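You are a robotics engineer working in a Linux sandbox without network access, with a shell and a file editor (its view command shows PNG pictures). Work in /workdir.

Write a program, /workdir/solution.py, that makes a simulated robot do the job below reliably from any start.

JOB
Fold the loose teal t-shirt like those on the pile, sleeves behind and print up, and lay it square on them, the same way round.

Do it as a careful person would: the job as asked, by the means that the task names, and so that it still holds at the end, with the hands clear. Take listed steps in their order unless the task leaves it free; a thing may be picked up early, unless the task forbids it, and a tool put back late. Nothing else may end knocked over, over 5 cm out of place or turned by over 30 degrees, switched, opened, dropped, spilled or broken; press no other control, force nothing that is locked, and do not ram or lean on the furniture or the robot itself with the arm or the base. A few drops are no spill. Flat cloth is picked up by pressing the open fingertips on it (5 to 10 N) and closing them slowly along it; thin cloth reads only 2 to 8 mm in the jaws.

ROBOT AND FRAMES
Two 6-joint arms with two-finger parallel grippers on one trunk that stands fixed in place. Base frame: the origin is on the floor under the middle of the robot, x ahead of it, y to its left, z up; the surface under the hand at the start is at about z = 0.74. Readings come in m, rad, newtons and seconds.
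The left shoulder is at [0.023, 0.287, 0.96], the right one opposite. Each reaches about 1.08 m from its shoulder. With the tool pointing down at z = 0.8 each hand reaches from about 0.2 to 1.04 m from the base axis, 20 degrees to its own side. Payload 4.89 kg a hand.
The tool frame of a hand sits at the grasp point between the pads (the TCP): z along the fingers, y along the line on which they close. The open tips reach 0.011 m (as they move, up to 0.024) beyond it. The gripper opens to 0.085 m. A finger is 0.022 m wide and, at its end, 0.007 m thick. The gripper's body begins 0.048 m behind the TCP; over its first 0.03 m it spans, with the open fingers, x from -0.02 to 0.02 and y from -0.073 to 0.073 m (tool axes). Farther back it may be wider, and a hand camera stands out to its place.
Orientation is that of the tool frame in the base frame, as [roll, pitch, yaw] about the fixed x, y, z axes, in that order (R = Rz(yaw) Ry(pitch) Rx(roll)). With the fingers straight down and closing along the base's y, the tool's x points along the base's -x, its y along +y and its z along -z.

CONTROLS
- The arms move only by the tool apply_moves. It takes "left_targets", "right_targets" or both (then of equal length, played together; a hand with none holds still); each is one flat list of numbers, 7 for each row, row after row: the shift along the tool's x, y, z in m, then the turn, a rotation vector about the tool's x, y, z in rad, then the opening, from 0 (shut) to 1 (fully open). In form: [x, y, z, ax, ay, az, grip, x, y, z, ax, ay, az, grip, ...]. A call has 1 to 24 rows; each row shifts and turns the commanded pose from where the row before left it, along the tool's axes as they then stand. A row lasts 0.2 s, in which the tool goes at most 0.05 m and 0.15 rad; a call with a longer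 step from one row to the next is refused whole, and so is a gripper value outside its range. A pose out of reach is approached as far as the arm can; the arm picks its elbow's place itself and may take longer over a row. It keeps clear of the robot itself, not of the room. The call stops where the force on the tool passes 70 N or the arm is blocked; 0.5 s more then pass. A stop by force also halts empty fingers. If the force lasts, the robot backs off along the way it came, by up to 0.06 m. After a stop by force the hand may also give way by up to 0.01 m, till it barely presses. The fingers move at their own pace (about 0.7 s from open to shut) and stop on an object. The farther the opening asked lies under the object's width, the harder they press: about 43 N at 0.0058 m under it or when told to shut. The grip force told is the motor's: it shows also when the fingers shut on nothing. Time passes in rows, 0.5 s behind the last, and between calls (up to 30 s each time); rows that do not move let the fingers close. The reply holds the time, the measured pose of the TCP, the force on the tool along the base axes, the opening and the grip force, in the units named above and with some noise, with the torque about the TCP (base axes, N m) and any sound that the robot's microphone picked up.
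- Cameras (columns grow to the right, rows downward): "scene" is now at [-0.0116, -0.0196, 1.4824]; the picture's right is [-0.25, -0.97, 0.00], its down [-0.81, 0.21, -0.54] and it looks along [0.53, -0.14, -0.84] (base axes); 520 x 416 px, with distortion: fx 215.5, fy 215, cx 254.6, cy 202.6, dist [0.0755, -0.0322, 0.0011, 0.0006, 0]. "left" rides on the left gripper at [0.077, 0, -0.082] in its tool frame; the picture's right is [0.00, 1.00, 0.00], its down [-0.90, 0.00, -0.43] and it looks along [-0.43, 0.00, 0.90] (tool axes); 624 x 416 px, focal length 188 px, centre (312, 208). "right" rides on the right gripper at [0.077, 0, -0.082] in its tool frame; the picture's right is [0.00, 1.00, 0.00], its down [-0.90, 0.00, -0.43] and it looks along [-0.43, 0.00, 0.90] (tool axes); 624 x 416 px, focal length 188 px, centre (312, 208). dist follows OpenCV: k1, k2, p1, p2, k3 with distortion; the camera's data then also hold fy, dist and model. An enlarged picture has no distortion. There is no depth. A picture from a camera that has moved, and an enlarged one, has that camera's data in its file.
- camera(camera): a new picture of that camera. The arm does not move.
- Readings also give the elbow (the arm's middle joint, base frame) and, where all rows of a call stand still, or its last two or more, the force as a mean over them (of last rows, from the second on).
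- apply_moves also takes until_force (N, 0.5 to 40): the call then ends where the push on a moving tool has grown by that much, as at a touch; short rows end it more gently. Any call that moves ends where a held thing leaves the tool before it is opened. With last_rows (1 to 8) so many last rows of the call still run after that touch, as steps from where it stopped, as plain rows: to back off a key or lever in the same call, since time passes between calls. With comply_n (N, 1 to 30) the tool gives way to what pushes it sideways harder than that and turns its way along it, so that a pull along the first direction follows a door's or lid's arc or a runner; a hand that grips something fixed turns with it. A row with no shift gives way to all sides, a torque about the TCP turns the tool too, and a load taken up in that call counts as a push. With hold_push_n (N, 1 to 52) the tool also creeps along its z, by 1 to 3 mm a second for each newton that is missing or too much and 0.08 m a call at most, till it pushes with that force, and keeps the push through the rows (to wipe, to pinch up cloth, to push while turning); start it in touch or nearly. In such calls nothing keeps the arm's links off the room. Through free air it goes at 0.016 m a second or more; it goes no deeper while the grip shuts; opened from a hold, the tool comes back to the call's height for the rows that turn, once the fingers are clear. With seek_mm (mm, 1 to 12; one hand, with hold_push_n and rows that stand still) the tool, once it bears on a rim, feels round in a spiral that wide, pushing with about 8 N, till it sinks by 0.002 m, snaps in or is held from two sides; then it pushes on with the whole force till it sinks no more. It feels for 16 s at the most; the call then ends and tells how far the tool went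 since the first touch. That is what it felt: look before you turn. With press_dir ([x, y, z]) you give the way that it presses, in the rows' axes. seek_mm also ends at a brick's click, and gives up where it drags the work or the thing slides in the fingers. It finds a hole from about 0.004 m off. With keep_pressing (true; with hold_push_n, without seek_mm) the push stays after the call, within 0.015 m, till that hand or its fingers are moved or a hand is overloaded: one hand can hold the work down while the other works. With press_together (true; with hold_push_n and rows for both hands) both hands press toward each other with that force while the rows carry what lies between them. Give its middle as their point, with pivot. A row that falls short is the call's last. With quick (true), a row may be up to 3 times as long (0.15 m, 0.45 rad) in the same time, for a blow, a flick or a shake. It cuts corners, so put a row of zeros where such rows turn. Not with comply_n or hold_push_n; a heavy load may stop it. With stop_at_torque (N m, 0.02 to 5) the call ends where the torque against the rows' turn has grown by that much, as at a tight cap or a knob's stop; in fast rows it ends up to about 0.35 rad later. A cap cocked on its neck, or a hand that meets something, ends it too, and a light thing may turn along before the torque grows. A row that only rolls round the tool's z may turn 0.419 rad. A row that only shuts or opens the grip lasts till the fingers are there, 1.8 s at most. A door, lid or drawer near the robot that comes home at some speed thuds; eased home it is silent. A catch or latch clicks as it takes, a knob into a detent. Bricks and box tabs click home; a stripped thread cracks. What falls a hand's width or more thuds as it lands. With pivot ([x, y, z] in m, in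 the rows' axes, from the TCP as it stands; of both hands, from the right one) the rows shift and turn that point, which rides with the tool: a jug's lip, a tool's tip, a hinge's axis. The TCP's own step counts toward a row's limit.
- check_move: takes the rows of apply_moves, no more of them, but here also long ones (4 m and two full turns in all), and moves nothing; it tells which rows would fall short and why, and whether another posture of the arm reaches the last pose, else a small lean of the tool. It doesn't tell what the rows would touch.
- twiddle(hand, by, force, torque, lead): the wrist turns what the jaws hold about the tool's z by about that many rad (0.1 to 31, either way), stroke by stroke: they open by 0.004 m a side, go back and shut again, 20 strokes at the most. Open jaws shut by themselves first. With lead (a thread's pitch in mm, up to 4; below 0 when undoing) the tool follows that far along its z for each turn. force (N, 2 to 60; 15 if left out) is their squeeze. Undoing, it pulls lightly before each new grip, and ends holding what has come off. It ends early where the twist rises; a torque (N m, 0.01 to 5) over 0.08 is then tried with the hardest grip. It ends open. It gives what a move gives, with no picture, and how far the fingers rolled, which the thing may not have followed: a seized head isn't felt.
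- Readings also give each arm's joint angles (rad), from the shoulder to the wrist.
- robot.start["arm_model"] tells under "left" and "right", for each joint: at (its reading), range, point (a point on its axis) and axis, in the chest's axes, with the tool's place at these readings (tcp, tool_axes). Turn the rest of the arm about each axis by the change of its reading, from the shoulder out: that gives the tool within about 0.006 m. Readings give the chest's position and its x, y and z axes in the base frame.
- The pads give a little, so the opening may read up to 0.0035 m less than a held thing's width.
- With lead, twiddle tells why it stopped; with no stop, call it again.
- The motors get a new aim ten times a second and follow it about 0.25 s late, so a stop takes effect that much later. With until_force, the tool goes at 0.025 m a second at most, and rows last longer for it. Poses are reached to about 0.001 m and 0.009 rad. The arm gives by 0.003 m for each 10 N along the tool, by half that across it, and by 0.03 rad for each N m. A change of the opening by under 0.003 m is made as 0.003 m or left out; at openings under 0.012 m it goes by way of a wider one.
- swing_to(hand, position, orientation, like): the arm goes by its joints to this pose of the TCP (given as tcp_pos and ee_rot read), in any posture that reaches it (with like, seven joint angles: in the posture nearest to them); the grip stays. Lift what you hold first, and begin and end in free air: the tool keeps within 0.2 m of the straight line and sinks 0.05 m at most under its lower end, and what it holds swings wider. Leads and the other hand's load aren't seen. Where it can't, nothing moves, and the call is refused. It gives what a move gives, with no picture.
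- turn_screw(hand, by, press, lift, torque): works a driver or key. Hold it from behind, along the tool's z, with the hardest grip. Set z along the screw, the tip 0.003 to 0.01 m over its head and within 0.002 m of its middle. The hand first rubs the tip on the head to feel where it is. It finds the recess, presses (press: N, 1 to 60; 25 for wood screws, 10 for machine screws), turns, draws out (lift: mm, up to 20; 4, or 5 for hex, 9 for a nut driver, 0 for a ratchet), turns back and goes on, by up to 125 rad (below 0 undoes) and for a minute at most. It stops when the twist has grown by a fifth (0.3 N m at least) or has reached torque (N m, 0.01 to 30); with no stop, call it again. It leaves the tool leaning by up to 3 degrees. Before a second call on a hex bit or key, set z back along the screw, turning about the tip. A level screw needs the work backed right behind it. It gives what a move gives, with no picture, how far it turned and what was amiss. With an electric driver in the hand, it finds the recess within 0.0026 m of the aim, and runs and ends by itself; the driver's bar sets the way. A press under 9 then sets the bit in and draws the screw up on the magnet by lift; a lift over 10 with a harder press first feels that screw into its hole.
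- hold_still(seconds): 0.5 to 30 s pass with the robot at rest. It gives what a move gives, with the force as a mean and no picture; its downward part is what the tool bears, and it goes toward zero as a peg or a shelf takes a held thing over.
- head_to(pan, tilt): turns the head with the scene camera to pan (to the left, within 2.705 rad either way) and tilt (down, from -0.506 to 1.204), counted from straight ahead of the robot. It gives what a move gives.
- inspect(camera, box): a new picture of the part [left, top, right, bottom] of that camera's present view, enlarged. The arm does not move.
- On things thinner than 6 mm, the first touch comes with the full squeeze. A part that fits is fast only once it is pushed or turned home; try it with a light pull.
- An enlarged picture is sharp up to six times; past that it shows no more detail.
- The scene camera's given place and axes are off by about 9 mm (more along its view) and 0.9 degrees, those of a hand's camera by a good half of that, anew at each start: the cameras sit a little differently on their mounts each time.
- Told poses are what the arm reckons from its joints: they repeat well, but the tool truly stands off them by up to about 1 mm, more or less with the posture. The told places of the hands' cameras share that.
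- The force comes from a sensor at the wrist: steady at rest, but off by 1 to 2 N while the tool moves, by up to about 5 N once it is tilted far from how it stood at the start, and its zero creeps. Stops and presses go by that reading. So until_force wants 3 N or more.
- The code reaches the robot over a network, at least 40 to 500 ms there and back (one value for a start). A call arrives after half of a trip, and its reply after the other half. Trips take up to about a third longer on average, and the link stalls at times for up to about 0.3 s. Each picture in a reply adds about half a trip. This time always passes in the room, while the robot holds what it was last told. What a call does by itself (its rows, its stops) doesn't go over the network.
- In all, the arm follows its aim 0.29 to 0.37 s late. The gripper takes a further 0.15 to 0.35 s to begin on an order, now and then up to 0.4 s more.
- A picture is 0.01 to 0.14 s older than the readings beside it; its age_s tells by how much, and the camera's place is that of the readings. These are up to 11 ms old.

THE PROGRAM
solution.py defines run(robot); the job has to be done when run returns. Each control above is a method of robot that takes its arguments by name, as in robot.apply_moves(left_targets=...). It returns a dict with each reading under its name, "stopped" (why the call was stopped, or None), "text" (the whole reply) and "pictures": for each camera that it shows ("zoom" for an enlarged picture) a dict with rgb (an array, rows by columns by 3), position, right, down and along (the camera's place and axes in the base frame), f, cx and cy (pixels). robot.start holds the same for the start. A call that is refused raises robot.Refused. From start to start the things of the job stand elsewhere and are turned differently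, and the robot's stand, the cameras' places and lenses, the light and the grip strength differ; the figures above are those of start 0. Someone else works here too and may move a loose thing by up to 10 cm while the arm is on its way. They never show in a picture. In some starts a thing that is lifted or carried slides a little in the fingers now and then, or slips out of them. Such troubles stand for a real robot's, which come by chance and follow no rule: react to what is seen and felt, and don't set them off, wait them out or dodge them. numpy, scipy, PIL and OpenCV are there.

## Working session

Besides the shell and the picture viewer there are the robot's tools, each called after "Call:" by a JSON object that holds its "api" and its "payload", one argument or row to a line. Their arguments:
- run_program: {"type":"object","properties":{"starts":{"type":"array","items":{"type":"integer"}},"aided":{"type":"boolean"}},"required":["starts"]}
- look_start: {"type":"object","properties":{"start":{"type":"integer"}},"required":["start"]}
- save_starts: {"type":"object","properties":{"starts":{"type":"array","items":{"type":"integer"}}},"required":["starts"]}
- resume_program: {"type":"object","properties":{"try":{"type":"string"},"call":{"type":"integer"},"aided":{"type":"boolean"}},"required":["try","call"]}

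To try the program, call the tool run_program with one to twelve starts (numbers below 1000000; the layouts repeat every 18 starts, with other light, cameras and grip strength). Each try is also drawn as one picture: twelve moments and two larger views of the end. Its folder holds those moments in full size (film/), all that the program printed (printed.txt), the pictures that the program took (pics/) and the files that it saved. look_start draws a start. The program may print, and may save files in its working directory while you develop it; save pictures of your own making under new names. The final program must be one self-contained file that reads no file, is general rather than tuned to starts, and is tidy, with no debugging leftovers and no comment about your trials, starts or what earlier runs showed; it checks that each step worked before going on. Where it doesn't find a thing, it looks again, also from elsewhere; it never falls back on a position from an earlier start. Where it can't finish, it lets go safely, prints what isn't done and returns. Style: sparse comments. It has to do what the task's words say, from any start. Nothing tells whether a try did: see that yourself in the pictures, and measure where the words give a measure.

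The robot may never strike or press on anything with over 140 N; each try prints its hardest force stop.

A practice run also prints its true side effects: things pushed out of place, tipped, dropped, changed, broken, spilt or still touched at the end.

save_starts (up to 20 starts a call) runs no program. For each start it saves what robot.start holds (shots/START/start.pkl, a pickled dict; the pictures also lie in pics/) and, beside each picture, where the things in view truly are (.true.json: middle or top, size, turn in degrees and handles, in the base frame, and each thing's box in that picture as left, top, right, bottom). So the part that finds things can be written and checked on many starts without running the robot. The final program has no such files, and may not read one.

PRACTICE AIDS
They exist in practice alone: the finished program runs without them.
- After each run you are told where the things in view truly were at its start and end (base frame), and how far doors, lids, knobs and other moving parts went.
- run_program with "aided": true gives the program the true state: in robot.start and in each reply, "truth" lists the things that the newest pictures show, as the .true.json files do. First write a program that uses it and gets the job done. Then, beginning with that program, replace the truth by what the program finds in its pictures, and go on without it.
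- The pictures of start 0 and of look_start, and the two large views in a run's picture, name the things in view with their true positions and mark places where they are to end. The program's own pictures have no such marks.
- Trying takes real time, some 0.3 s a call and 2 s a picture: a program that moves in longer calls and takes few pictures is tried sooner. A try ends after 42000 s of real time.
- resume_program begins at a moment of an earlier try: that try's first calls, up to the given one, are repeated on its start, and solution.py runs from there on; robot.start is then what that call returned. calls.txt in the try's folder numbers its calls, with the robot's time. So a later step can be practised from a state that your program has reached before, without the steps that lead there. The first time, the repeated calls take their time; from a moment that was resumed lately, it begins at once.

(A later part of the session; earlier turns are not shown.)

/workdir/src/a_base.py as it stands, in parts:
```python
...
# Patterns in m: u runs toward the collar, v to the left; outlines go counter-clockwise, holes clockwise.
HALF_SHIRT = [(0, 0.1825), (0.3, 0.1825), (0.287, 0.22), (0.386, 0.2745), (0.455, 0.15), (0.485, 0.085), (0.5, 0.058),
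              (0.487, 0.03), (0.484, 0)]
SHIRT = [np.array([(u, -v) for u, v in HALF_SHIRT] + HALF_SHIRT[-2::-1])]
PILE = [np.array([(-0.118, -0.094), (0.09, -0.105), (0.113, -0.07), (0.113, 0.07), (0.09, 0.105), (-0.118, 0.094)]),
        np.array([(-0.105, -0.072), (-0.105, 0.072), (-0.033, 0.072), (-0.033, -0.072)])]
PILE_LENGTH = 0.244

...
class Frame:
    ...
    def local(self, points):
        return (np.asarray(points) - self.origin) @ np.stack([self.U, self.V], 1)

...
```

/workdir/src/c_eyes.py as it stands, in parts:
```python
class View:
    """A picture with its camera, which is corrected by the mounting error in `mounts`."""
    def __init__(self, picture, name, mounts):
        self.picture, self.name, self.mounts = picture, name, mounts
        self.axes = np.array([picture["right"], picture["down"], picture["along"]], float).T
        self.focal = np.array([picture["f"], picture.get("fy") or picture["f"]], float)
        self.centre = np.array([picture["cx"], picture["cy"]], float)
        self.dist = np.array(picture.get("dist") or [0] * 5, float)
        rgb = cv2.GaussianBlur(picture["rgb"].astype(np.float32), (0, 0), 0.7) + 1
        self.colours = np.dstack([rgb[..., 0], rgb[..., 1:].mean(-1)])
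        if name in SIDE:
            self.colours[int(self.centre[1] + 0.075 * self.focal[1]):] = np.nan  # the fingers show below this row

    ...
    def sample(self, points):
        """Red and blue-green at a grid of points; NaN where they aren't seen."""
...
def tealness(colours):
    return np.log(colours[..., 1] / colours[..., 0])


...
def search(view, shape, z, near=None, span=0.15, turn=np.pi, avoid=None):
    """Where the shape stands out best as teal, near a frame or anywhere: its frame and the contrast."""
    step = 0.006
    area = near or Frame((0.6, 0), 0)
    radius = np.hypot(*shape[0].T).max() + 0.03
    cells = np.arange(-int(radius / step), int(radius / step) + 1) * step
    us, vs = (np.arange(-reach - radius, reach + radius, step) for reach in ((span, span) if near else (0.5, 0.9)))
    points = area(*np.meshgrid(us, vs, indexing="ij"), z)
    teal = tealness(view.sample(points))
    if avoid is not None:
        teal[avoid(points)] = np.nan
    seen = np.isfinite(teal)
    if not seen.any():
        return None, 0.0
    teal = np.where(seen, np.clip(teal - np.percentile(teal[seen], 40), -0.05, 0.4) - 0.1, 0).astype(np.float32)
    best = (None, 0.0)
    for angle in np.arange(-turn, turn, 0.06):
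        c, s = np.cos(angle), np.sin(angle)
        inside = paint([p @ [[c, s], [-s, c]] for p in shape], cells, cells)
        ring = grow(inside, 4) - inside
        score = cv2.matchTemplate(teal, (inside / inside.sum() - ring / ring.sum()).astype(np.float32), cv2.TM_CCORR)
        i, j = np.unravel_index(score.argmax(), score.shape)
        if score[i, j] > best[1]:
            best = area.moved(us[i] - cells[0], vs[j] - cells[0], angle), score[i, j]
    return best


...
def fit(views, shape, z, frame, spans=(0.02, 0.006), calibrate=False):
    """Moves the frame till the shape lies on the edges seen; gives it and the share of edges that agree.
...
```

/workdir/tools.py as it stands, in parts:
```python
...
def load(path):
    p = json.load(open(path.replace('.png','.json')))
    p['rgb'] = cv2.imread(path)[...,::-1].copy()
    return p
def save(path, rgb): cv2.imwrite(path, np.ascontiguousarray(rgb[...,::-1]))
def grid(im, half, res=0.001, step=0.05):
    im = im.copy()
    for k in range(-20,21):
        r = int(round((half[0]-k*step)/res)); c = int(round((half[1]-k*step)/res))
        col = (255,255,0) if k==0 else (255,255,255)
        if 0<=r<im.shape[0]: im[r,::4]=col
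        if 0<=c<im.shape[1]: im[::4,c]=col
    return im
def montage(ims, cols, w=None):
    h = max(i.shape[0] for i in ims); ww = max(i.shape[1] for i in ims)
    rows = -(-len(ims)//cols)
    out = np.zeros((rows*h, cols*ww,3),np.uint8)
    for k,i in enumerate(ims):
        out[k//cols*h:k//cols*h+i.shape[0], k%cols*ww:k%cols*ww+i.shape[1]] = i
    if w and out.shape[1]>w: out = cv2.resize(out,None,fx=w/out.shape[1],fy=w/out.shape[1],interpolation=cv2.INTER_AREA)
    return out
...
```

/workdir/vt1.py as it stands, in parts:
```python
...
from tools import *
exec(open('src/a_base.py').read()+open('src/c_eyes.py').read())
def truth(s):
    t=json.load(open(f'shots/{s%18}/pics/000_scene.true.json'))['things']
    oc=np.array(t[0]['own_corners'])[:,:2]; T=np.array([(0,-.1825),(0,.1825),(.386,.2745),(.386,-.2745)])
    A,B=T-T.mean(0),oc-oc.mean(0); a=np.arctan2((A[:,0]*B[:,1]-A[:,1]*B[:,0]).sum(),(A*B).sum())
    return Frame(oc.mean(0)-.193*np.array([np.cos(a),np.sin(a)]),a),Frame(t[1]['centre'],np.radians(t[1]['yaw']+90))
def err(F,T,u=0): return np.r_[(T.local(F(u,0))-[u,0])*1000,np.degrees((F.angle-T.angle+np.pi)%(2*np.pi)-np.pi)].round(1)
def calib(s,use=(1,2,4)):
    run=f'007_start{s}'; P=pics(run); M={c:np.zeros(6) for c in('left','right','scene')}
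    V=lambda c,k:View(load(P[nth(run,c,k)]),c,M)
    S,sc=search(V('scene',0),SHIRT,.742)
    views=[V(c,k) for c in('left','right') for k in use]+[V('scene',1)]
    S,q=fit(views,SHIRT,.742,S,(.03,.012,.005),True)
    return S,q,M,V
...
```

View /workdir/v/a.png

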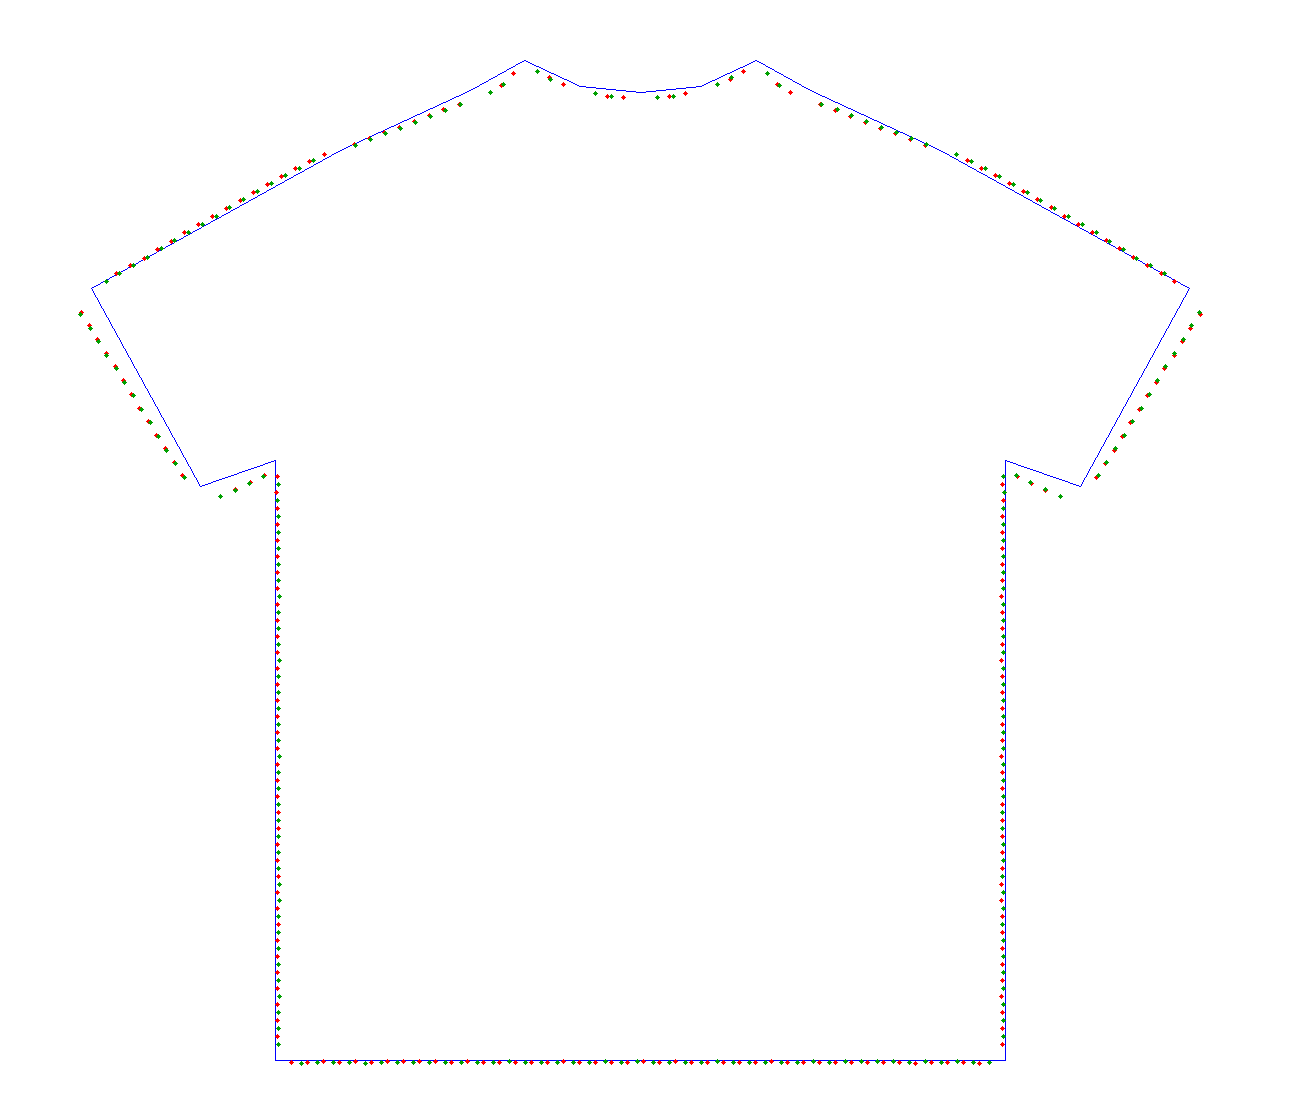

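```bash
cd /workdir; python3 - <<'EOF'
import re
s=open('src/a_base.py').read()
a=s.index('HALF_SHIRT = '); b=s.index('SHIRT = [np.array')
s=s[:a]+'''HALF_SHIRT = [(0, 0.1815), (0.296, 0.1815), (0.278, 0.22), (0.38, 0.283), (0.452, 0.162), (0.48, 0.085), (0.497, 0.058),
              (0.485, 0.03), (0.481, 0)]
'''+s[b:]
open('src/a_base.py','w').write(s)
EOF
cat > vt3.py <<'EOF'
from vt1 import *
np.set_printoptions(suppress=True,linewidth=200)
SS=[18,20,21,23,24,25,26,28,29,30,32,33]
acc={5:[],6:[]}
for s in SS:
    S,q,M,V=calib(s); TS,TP=truth(s)
    S2,q2,M2,_=calib(s,(0,1,4))
    print(s,err(S,TS,.25),round(q,2),(M['right']*1000).round(1),'|',err(S2,TS,.25),round(q2,2),((M2['right']-M['right'])*1000).round(1))
    us,vs=np.arange(.15,-.15,-.0005),np.arange(.15,-.15,-.0005)
    for k in acc: acc[k].append(tealness(V('right',k).sample(TP(*np.meshgrid(us,vs,indexing='ij'),.8))))
ims=[]
for k in acc:
    A=np.array([a-np.nanmedian(a[120:220,200:400]) for a in acc[k]])
    for im in (np.nanmedian(A,0),A[0],A[4]):
        g=np.clip(np.nan_to_num(im)*400+220,0,255).astype(np.uint8); ims.append(grid(np.dstack([g]*3),(.15,.15),.0005))
save('v/a.png',montage(ims,3))
import kin
for h in('left','right'):
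    print(h); 
    for k in ('at','range','point','axis','tcp','tool_axes'): print(' ',k,kin.M[h][k])
EOF
python3 vt3.py 2>&1 | grep -v Warn
```

```text
18 [-0.4  0.6 -0.1] 0.94 [ 6.8 -0.7  0.2 -2.5  8.2 12.9] | [-0.4  1.   0. ] 0.93 [ 3.4  5.   0.7 11.1 -6.2 -3.9]
20 [-0.4  0.2 -0.2] 0.93 [-3.4 -1.3  2.5  0.9 -3.4  7.9] | [-0.3  0.  -0.2] 0.91 [ 1.5 -1.3 -0.8 -3.  -3.9  0.5]
21 [-1.4  0.3 -0. ] 0.99 [-3.3 -0.2  0.   7.8  6.7 -4. ] | [-1.3  0.3 -0.1] 0.96 [ 2.2  0.9 -0.1  1.9 -4.6  0.1]
23 [-1.4  1.5  0.1] 0.92 [ 1.6  3.5  2.9  4.8 15.5  6. ] | [-1.4  1.7  0.2] 0.91 [ 2.   2.  -0.3  3.3 -3.6 -4.2]
24 [-1.8 -0.4  0. ] 0.93 [-2.2  0.7 -1.   0.1 10.3  5.9] | [-1.6 -0.4  0.1] 0.93 [ 3.2  0.3 -0.9 -0.1 -7.1 -1.9]
25 [-1.3  0.5  0.1] 0.95 [-4.9 -1.6  8.4 -7.6  6.7 -0.7] | [-1.4  0.4 -0. ] 0.95 [ 1.9 -0.  -0.6 -0.7 -3.9  1.2]
26 [-2.2  0.3  0. ] 0.98 [-6.5  0.9 13.5  5.9  0.9 -3.6] | [-2.   0.3 -0. ] 0.97 [ 1.9  0.3 -0.5  0.  -3.7 -2.1]
28 [-1.5 -0.2 -0.3] 0.99 [-6.7  2.4 20.8 -0.2  2.  -1.2] | [-0.9 -0.2 -0.2] 0.98 [ 1.8 -2.9 -1.1 -7.5 -5.7 -0.6]
29 [-0.2  1.2  0. ] 0.89 [-1.9  0.   7.6 14.1 -1.7 -5.7] | [0.1 1.5 0.1] 0.88 [ 2.3 -0.5 -0.6 -2.3 -5.  -1.4]
30 [-0.3  0.  -0.1] 0.95 [-4.7 -1.5 14.4 -3.5  0.8 -1.3] | [ 0.1  0.1 -0.1] 0.94 [ 1.7  1.2  0.   3.  -4.7  0.3]
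32 [-0.2 -0.9  0.2] 0.99 [ 0.4  4.7  8.8  5.9 17.   2.7] | [ 0.2 -1.2 -0. ] 0.98 [ 0.6 -4.2 -1.1 -9.4 -2.6  3.6]
33 [-0.2 -0.3 -0.2] 0.9 [-2.2  3.3 -5.9  6.3  6.1 11.3] | [ 0.1 -0.2 -0.1] 0.88 [ 2.  -2.8 -1.7 -7.7 -4.9 -1.4]
left
  at [0.27105, 0.17401, 0.0, 1.78512, 1.95913, 1.57062, 0.27088]
  range [[-2.96706, 2.96706], [-1.65806, 1.95477], [0.0, 0.0], [0.03491, 2.86234], [-1.15192, 4.76475], [-2.96706, 2.96706], [-3.05433, 3.05433]]
  point [[0.06, 0.42, 0.0], [0.0231, 0.287, 0.0], [0.0231, 0.287, 0.0], [0.1291, 0.3935, 0.4186], [0.4786, 0.2964, 0.2701], [0.4446, 0.1741, 0.2701], [0.541, 0.1473, 0.1701]]
  axis [[0.0, 0.0, -1.0], [0.2677, 0.9635, 0.0], [0.0, 0.0, 0.0], [0.2677, 0.9635, 0.0], [-0.2677, -0.9635, 0.0], [0.9635, -0.2677, -0.0001], [0.0002, 0.0002, 1.0]]
  tcp [0.5409, 0.1473, 0.0281]
  tool_axes [[-1.0, 0.0001, 0.0002], [0.0001, 1.0, -0.0002], [-0.0002, -0.0002, -1.0]]
right
  at [-0.29095, 0.04555, 0.0, 1.87413, 1.91969, 1.57062, -0.29182]
  range [[-2.96706, 2.96706], [-1.65806, 1.95477], [0.0, 0.0], [0.03491, 2.86234], [-1.15192, 4.76475], [-2.96706, 2.96706], [-3.05433, 3.05433]]
  point [[0.06, -0.42, 0.0], [0.0996, -0.2878, 0.0], [0.0996, -0.2878, 0.0], [0.0806, -0.4189, 0.4246], [0.4334, -0.5246, 0.2905], [0.4699, -0.4029, 0.2905], [0.5657, -0.4316, 0.1905]]
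  axis [[0.0, 0.0, 1.0], [0.2869, 0.9579, 0.0], [0.0, 0.0, 0.0], [0.2869, 0.9579, 0.0], [-0.2869, -0.9579, 0.0], [-0.9579, 0.2869, 0.0], [0.0001, 0.0002, -1.0]]
  tcp [0.5657, -0.4315, 0.0485]
  tool_axes [[-1.0, -0.0007, -0.0001], [-0.0007, 1.0, 0.0002], [0.0001, 0.0002, -1.0]]
```

View /workdir/v/a.png

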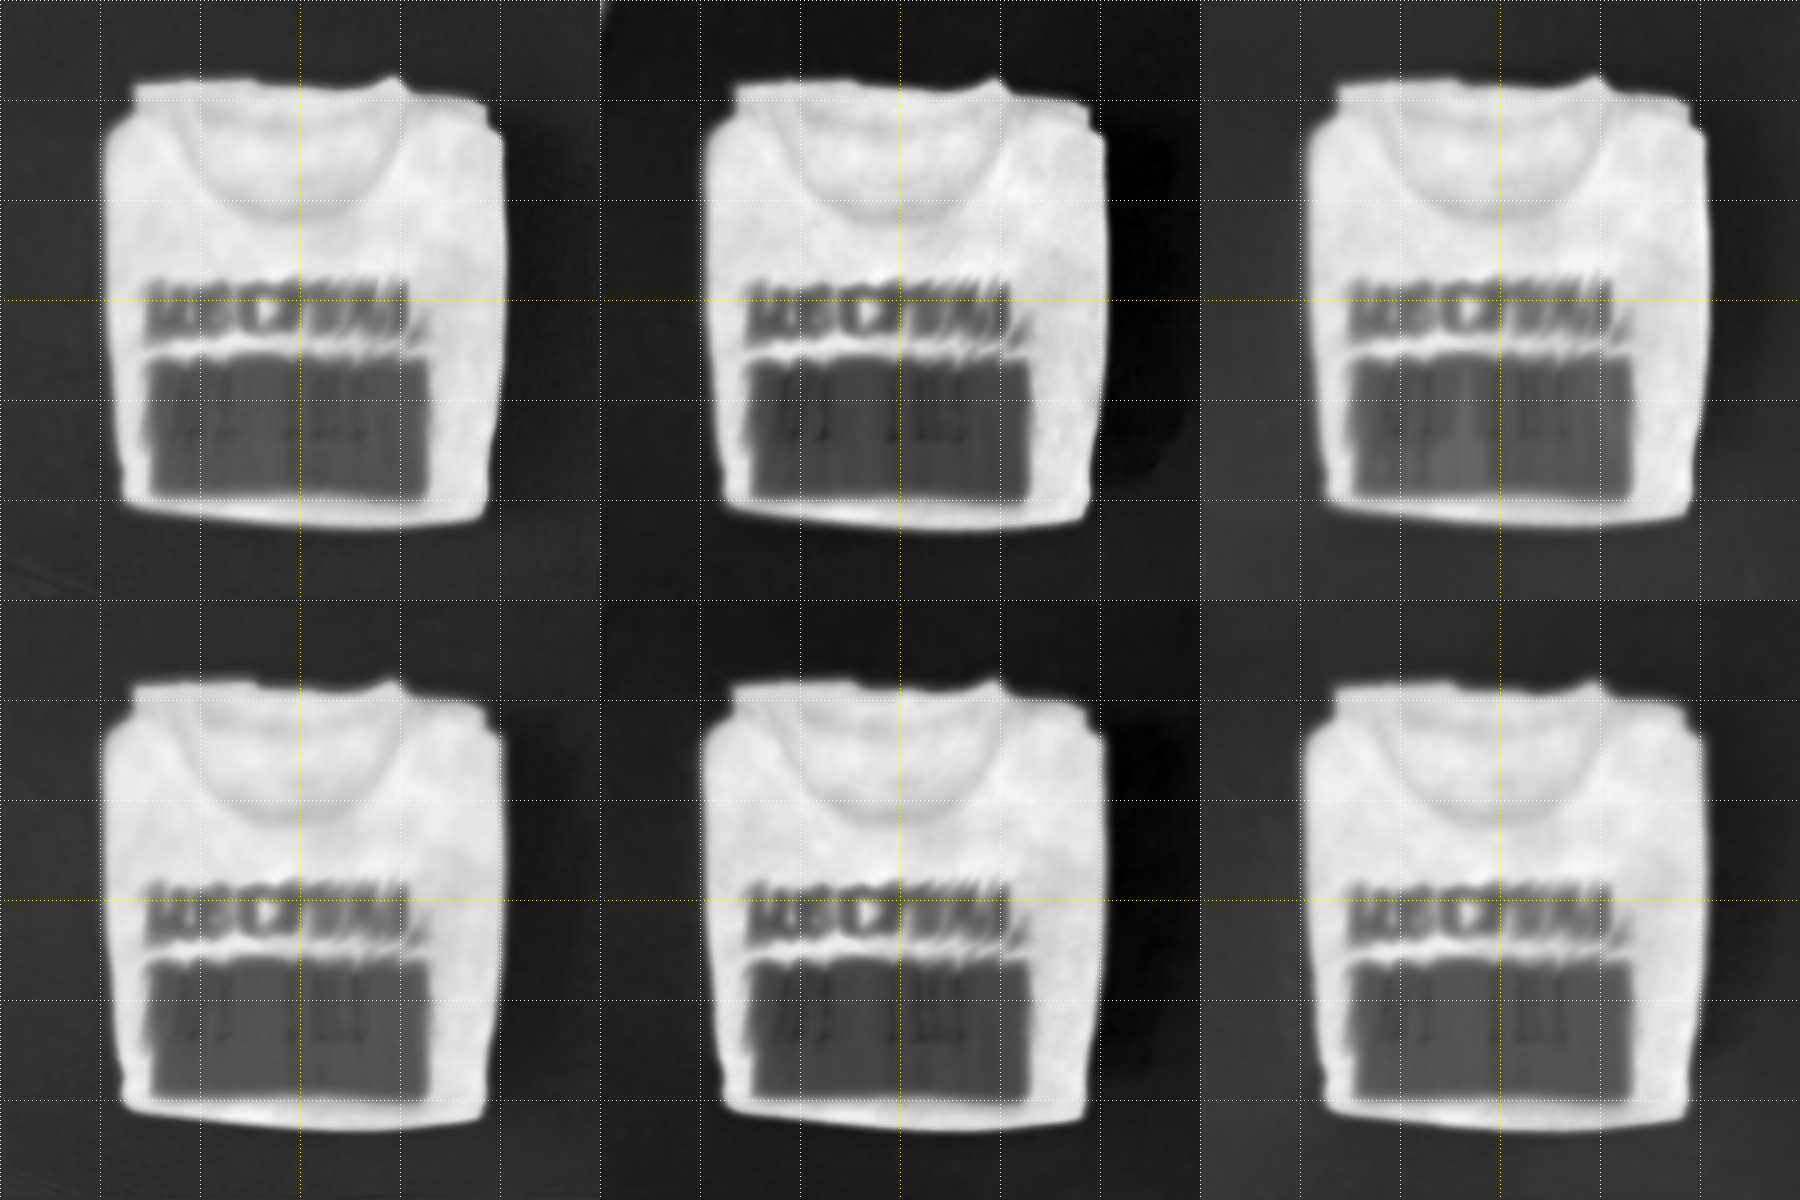

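```bash
cd /workdir; python3 - <<'EOF'
s=open('src/a_base.py').read()
a=s.index('PILE = ['); b=s.index('PILE_LENGTH')
s=s[:a]+'''PILE = [np.array([(-0.108, -0.093), (-0.02, -0.103), (0.085, -0.102), (0.104, -0.08), (0.11, 0.08), (0.083, 0.097),
                  (-0.02, 0.097), (-0.104, 0.088), (-0.115, -0.02)]),
        np.array([(-0.099, -0.064), (-0.099, 0.075), (-0.028, 0.075), (-0.028, -0.064)])]
'''+s[b:]
open('src/a_base.py','w').write(s)
EOF
cat > vt4.py <<'EOF'
from vt1 import *
np.set_printoptions(suppress=True,linewidth=200)
def on(F,shape,m):
    lo,hi=shape[0].min(0)-m,shape[0].max(0)+m
    return lambda p:((F.local(p)>lo)&(F.local(p)<hi)).all(-1)
for s in list(range(36))+[41,46]:
    st=pickle.load(open(f'shots/{s}/start.pkl','rb')); M={c:np.zeros(6) for c in('left','right','scene')}
    v=View(st['pictures']['scene'],'scene',M); TS,TP=truth(s); t0=time.time()
    S,c=search(v,SHIRT,.742); _,cf=search(v,SHIRT,.742,avoid=on(S,SHIRT,.0))
    S2,q=fit([v],SHIRT,.742,S)
    P,cp=search(v,PILE,.8,avoid=on(S,SHIRT,.0)); P2,qp=fit([v],PILE,.8,P)
    _,cpf=search(v,PILE,.8,avoid=lambda p:on(S,SHIRT,.0)(p)|on(P,PILE,.06)(p))
    P3,cp3=search(v,PILE,.8)
    print(s,err(S,TS,.25),round(c,2),round(cf,2),round(q,2),'| pile',err(P,TP),round(cp,2),round(cpf,2),round(qp,2),'| noavoid',err(P3,TP)[2],round(time.time()-t0,1))
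EOF
python3 vt4.py 2>&1 | grep -v Warn
```

```text
Traceback (most recent call last):
  File "/workdir/vt4.py", line 8, in <module>
    v=View(st['pictures']['scene'],'scene',M); TS,TP=truth(s); t0=time.time()
  File "<string>", line 62, in __init__
ValueError: The truth value of an array with more than one element is ambiguous. Use a.any() or a.all()
```

```bash
cd /workdir; python3 - <<'EOF'
import pickle
st=pickle.load(open('shots/0/start.pkl','rb'))
for c in('scene','left'): print({k:(type(v).__name__ if k=='rgb' else v) for k,v in st['pictures'][c].items()})
print([k for k in st])
EOF
sed -i 's/np.array(picture.get("dist") or \[0\] \* 5, float)/np.array(picture.get("dist", [0] * 5), float)/; s/picture.get("fy") or picture\["f"\]/picture.get("fy", picture["f"])/' src/c_eyes.py; python3 vt4.py 2>&1 | grep -v Warn
```

```text
{'position': array([-0.0116, -0.0196,  1.4824]), 'right': array([-0.2547, -0.967 ,  0.    ]), 'down': array([-0.8112,  0.2136, -0.5444]), 'along': array([ 0.5264, -0.1386, -0.8388]), 'f': 215.5, 'cx': 254.6, 'cy': 202.6, 'fy': 215.0, 'dist': array([ 0.0755, -0.0322,  0.0011,  0.0006,  0.    ]), 'model': 'radial', 'age_s': 0.023, 'rgb': 'ndarray'}
{'position': array([0.4643, 0.148 , 1.0706]), 'right': array([-5.e-04,  1.e+00, -9.e-04]), 'down': array([9.024e-01, 9.000e-04, 4.310e-01]), 'along': array([ 4.310e-01, -5.000e-04, -9.024e-01]), 'f': 187.5, 'cx': 312.0, 'cy': 208.0, 'age_s': 0.017, 'rgb': 'ndarray'}
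['stopped', 'text', 'time_s', 'left_tcp_pos', 'left_ee_rot', 'left_ft_force', 'left_ft_torque', 'left_gripper_width', 'left_gripper_force', 'left_joint angles', 'left_elbow', 'right_tcp_pos', 'right_ee_rot', 'right_ft_force', 'right_ft_torque', 'right_gripper_width', 'right_gripper_force', 'right_joint angles', 'right_elbow', 'chest position', 'chest axes', 'head pan, tilt', 'pictures', 'arm_model']
0 [-42.7   4.2   0.6] 0.36 0.18 0.41 | pile [-57.5  15.6   1.3] 0.24 0.2 0.37 | noavoid 1.3 1.1
1 [7.8 4.  1.7] 0.36 0.17 0.84 | pile [ 1.9 12.6  2. ] 0.24 0.19 0.58 | noavoid 2.0 1.0
2 [-13.5  -3.6  -0. ] 0.33 0.17 0.68 | pile [-24.6  -7.6  -0.3] 0.26 0.17 0.67 | noavoid -0.3 1.0
3 [-4.9 10.5  0. ] 0.33 0.21 0.5 | pile [-12.   28.3   3.2] 0.26 0.17 0.54 | noavoid 3.2 1.1
4 [-7.9  2.1 -1.4] 0.3 0.18 0.62 | pile [-34.5  17.7   1.8] 0.23 0.17 0.39 | noavoid 1.8 1.2
5 [-4.1  0.8 -1. ] 0.33 0.2 0.43 | pile [-366.    46.7   71.3] 0.22 0.19 0.0 | noavoid 71.3 1.0
6 [-12.3   4.7   0.7] 0.32 0.19 0.49 | pile [-24.3  13.1  -2.2] 0.26 0.17 0.64 | noavoid -2.2 1.1
7 [-1.4 10.2  0.1] 0.29 0.17 0.57 | pile [ 3.5 12.1  3.3] 0.24 0.16 0.49 | noavoid 3.3 1.1
8 [15.9  0.5 -1.3] 0.34 0.19 0.83 | pile [-2.9 10.4  0.8] 0.26 0.18 0.61 | noavoid 0.8 1.1
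9 [ 7.1  1.6 -0.6] 0.35 0.13 0.48 | pile [ 0.4 16.4 -0.4] 0.25 0.15 0.61 | noavoid -0.4 1.0
10 [ 1.6 12.2  1.3] 0.35 0.19 0.96 | pile [ 72.2   8.5 176. ] 0.23 0.18 0.26 | noavoid 176.0 1.0
11 [-31.2 -10.   -0.5] 0.32 0.19 0.48 | pile [-33.7   4.5  -1. ] 0.23 0.18 0.64 | noavoid -1.0 1.0
12 [ 24.5 -22.9  -0.3] 0.34 0.19 0.83 | pile [  8.2 -27.3   1.8] 0.25 0.21 0.57 | noavoid 5.3 1.1
13 [-22.2  10.6  -0.8] 0.35 0.2 0.15 | pile [-34.1  32.9   3.2] 0.27 0.18 0.42 | noavoid 3.2 1.0
14 [-12.8  -6.2   0.1] 0.38 0.08 0.05 | pile [-34.3   1.6   2.7] 0.26 0.12 0.56 | noavoid 2.7 1.0
15 [-4.6 -5.4 -0.2] 0.34 0.17 0.87 | pile [-13.5  -9.2  -4.6] 0.22 0.16 0.55 | noavoid 2.3 1.0
16 [-8.6  6.8 -2.2] 0.34 0.1 0.49 | pile [-32.5  22.1   0.6] 0.26 0.18 0.55 | noavoid 0.6 1.0
17 [-8.5 -1.5 -1. ] 0.31 0.19 0.38 | pile [-24.4  21.1  -0.4] 0.25 0.18 0.47 | noavoid -0.4 1.1
18 [ -2.4 -17.4   0.6] 0.35 0.18 0.8 | pile [-485.2 -162.1  104.5] 0.21 0.2 0.02 | noavoid 104.5 1.0
19 [-1.6 18.2 -1.7] 0.34 0.09 0.94 | pile [-20.6  24.5   2. ] 0.26 0.17 0.53 | noavoid 2.0 1.0
20 [11.6  5.9 -0. ] 0.34 0.21 0.74 | pile [ 0.1 10.5 -0.3] 0.26 0.18 0.67 | noavoid -0.3 1.0
21 [18.4 -8.4  0. ] 0.35 0.11 0.98 | pile [ 0.6 -7.5 -0.2] 0.25 0.13 0.63 | noavoid -0.2 1.0
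22 [ 3.9 -6.9  2.1] 0.3 0.09 0.73 | pile [ -3.  -10.7   1.8] 0.23 0.14 0.45 | noavoid 1.8 1.0
23 [ -5.5 -11.1  -1. ] 0.32 0.11 0.69 | pile [-363.9   58.6 -138.4] 0.2 0.19 0.07 | noavoid -138.4 1.0
24 [-17.7 -13.5   0.7] 0.31 0.18 0.48 | pile [-27.9 -16.7  -2.2] 0.24 0.18 0.61 | noavoid -2.2 1.0
25 [28.  18.7  0.1] 0.33 0.18 0.75 | pile [16.  26.3  3.3] 0.26 0.17 0.58 | noavoid 3.3 1.0
26 [-1.3  5.9 -1.3] 0.35 0.16 0.98 | pile [-14.9  10.    0.8] 0.28 0.17 0.64 | noavoid 0.8 1.0
27 [ 7.5 -4.4 -0.6] 0.36 0.19 0.83 | pile [-5.4 -4.4 -0.4] 0.24 0.18 0.55 | noavoid -0.4 1.0
28 [  2.7 -14.8  -2.1] 0.37 0.12 0.99 | pile [-18.8  -3.2  -1.8] 0.26 0.2 0.64 | noavoid -1.8 1.0
29 [-13.8   2.8  -0.5] 0.28 0.16 0.57 | pile [-20.4   6.7  -1. ] 0.22 0.18 0.62 | noavoid -1.0 1.1
30 [ 1.3 -3.8 -0.3] 0.35 0.21 0.67 | pile [-5.6  3.7  1.8] 0.25 0.19 0.57 | noavoid 5.3 1.0
31 [ -0.3 -10.   -0.8] 0.29 0.17 0.63 | pile [-15.5  -2.8  -0.2] 0.22 0.18 0.46 | noavoid -0.2 1.0
32 [ 4.8 12.2  0.1] 0.38 0.17 0.69 | pile [-21.5  28.7   2.7] 0.21 0.19 0.47 | noavoid 2.7 1.0
33 [-11.2 -10.8  -0.2] 0.3 0.21 0.62 | pile [-402.5 -238.3   95.1] 0.21 0.2 0.0 | noavoid 2.3 1.0
34 [8.5 8.4 1.2] 0.35 0.19 0.89 | pile [-3.9 12.9  0.6] 0.24 0.19 0.58 | noavoid 0.6 1.0
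35 [-21.4  -5.3  -1. ] 0.32 0.19 0.64 | pile [-32.3   3.9  -0.4] 0.25 0.19 0.51 | noavoid -0.4 1.0
41 [-3.4  6.8 -1. ] 0.35 0.13 0.82 | pile [-11.1  20.7   2.5] 0.27 0.22 0.55 | noavoid 2.5 1.0
46 [2.8 0.2 1.3] 0.35 0.18 0.99 | pile [-6.4  1.9 -1.8] 0.26 0.17 0.65 | noavoid -1.8 1.1
```

```bash
cd /workdir; python3 - <<'EOF'
s=open('src/c_eyes.py').read()
s=s.replace('''    teal = tealness(view.sample(points))
    if avoid''','''    colours = view.sample(points)
    teal = tealness(colours)
    if avoid''')
s=s.replace('''    teal = np.where(seen, np.clip(teal - np.percentile(teal[seen], 40), -0.05, 0.4) - 0.1, 0).astype(np.float32)
''','''    dark = colours[..., 0] < 0.55 * np.percentile(colours[seen, 0], 85)  # the arms' blue caps are lighter
    teal = np.where(seen, dark * np.clip(teal - np.percentile(teal[seen], 40), 0, 0.35) - 0.1, 0).astype(np.float32)
''')
open('src/c_eyes.py','w').write(s)
EOF
python3 vt4.py 2>&1 | grep -v Warn
```

```text
0 [-53.9   2.2  -2.8] 0.29 0.07 0.36 | pile [-58.1  21.5   1.3] 0.19 0.05 0.38 | noavoid 1.3 1.1
1 [7.8 4.  1.7] 0.32 0.06 0.84 | pile [ 0.1 18.3  2. ] 0.21 0.07 0.55 | noavoid 2.0 1.0
2 [-13.5  -3.6  -0. ] 0.3 0.06 0.68 | pile [-32.6  -4.7  -0.3] 0.21 0.06 0.66 | noavoid -0.3 1.0
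3 [-10.9  10.7   0. ] 0.29 0.06 0.5 | pile [-18.   28.2   3.2] 0.21 0.05 0.5 | noavoid 3.2 1.1
4 [-13.9   2.1  -1.4] 0.29 0.05 0.63 | pile [-34.8  23.7   1.8] 0.18 0.06 0.38 | noavoid 1.8 1.1
5 [-9.4  7.5 -1. ] 0.29 0.05 0.43 | pile [-14.9  33.6   2.5] 0.17 0.05 0.2 | noavoid -0.9 1.5
6 [-18.5  10.5   0.7] 0.28 0.05 0.5 | pile [-32.5  15.3   4.7] 0.19 0.05 0.61 | noavoid 4.7 1.2
7 [-1.4 10.2  0.1] 0.29 0.05 0.57 | pile [-2.1 14.4  3.3] 0.19 0.07 0.49 | noavoid 3.3 1.0
8 [10.2  2.3 -1.3] 0.31 0.07 0.82 | pile [-2.9 10.4  0.8] 0.22 0.07 0.61 | noavoid 0.8 1.0
9 [ 7.1  1.6 -0.6] 0.32 0.08 0.48 | pile [ 0.4 16.4 -0.4] 0.21 0.15 0.61 | noavoid -0.4 1.0
10 [ 1.6 12.2  1.3] 0.31 0.06 0.96 | pile [-5.1 19.9 -1.8] 0.21 0.07 0.48 | noavoid -1.8 1.1
11 [-42.5  -5.9  -0.5] 0.28 0.07 0.32 | pile [-33.7   4.5  -1. ] 0.2 0.05 0.64 | noavoid 5.8 1.0
12 [ 18.5 -22.6  -0.3] 0.31 0.06 0.83 | pile [  4.8 -19.5   1.8] 0.2 0.07 0.57 | noavoid 1.8 1.0
13 [-28.1  11.3  -0.8] 0.3 0.06 0.12 | pile [-34.2  38.9   3.2] 0.22 0.05 0.41 | noavoid 3.2 1.0
14 [-18.8  -6.4   0.1] 0.31 0.06 0.13 | pile [-37.1   6.9   2.7] 0.22 0.05 0.55 | noavoid 2.7 1.0
15 [-4.6 -5.4 -0.2] 0.32 0.07 0.87 | pile [-13.5  -9.2   5.8] 0.17 0.07 0.56 | noavoid -1.1 1.0
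16 [-14.6   7.2  -2.2] 0.3 0.07 0.49 | pile [-32.5  22.1   0.6] 0.21 0.06 0.55 | noavoid 0.6 1.0
17 [-18.9  -2.5  -4.5] 0.27 0.06 0.24 | pile [-23.8  27.1  -0.4] 0.2 0.05 0.46 | noavoid -0.4 1.2
18 [ -2.4 -17.4   0.6] 0.32 0.07 0.8 | pile [ 31.1 -23.4  -2.1] 0.17 0.07 0.18 | noavoid 15.1 1.2
19 [-7.5 17.5 -1.7] 0.32 0.05 0.94 | pile [-22.3  30.3   2. ] 0.18 0.06 0.52 | noavoid 2.0 1.2
20 [11.6  5.9 -0. ] 0.32 0.06 0.74 | pile [ 0.1 10.5 -0.3] 0.22 0.07 0.67 | noavoid -0.3 1.2
21 [18.4 -8.4  0. ] 0.33 0.07 0.98 | pile [ 0.6 -7.5 -0.2] 0.22 0.07 0.63 | noavoid -0.2 1.4
22 [-2.1 -0.9  2.1] 0.31 0.06 0.72 | pile [-3.3 -4.7  1.8] 0.18 0.07 0.46 | noavoid 1.8 1.1
23 [ -5.5 -11.1  -1. ] 0.32 0.05 0.69 | pile [-10.4  -9.9   2.5] 0.17 0.07 0.29 | noavoid -0.9 1.3
24 [-23.7 -13.7   0.7] 0.26 0.05 0.49 | pile [-27.9 -16.7  -2.2] 0.15 0.05 0.61 | noavoid 28.8 1.2
25 [27.5 24.7  0.1] 0.31 0.06 0.75 | pile [16.  26.3  3.3] 0.22 0.08 0.58 | noavoid 3.3 1.3
26 [-1.3  5.9 -1.3] 0.32 0.07 0.98 | pile [-14.9  10.    0.8] 0.23 0.07 0.64 | noavoid 0.8 1.2
27 [ 7.5 -4.4 -0.6] 0.33 0.07 0.83 | pile [-5.4 -4.4 -0.4] 0.21 0.08 0.55 | noavoid -0.4 1.3
28 [  2.7 -14.8  -2.1] 0.33 0.07 0.99 | pile [-18.8  -3.2  -1.8] 0.22 0.06 0.64 | noavoid -1.8 1.1
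29 [-19.4   4.9  -0.5] 0.25 0.06 0.57 | pile [-26.2   8.5  -1. ] 0.19 0.05 0.61 | noavoid -1.0 1.1
30 [-4.7 -3.6 -0.3] 0.3 0.07 0.67 | pile [-9.  11.5  1.8] 0.21 0.06 0.57 | noavoid 5.3 1.3
31 [ -0.3 -10.   -0.8] 0.29 0.05 0.63 | pile [-15.5  -2.8  -0.2] 0.19 0.07 0.46 | noavoid -0.2 1.4
32 [-1.3 18.1  0.1] 0.32 0.05 0.7 | pile [-21.5  28.7   2.7] 0.19 0.05 0.47 | noavoid 2.7 1.1
33 [-11.2 -10.8  -0.2] 0.3 0.07 0.62 | pile [-13.5  -9.2   5.8] 0.15 0.07 0.33 | noavoid 2.3 1.0
34 [8.5 8.4 1.2] 0.31 0.07 0.89 | pile [-3.9 12.9  0.6] 0.21 0.08 0.58 | noavoid 0.6 1.1
35 [-21.4  -5.3  -1. ] 0.28 0.06 0.64 | pile [-31.7   9.8  -0.4] 0.21 0.05 0.51 | noavoid -0.4 1.1
41 [-3.4  6.8 -1. ] 0.31 0.05 0.82 | pile [-11.1  20.7   2.5] 0.2 0.07 0.55 | noavoid 2.5 1.0
46 [2.8 0.2 1.3] 0.33 0.07 0.99 | pile [-6.4  1.9 -1.8] 0.22 0.06 0.65 | noavoid -1.8 1.0
```

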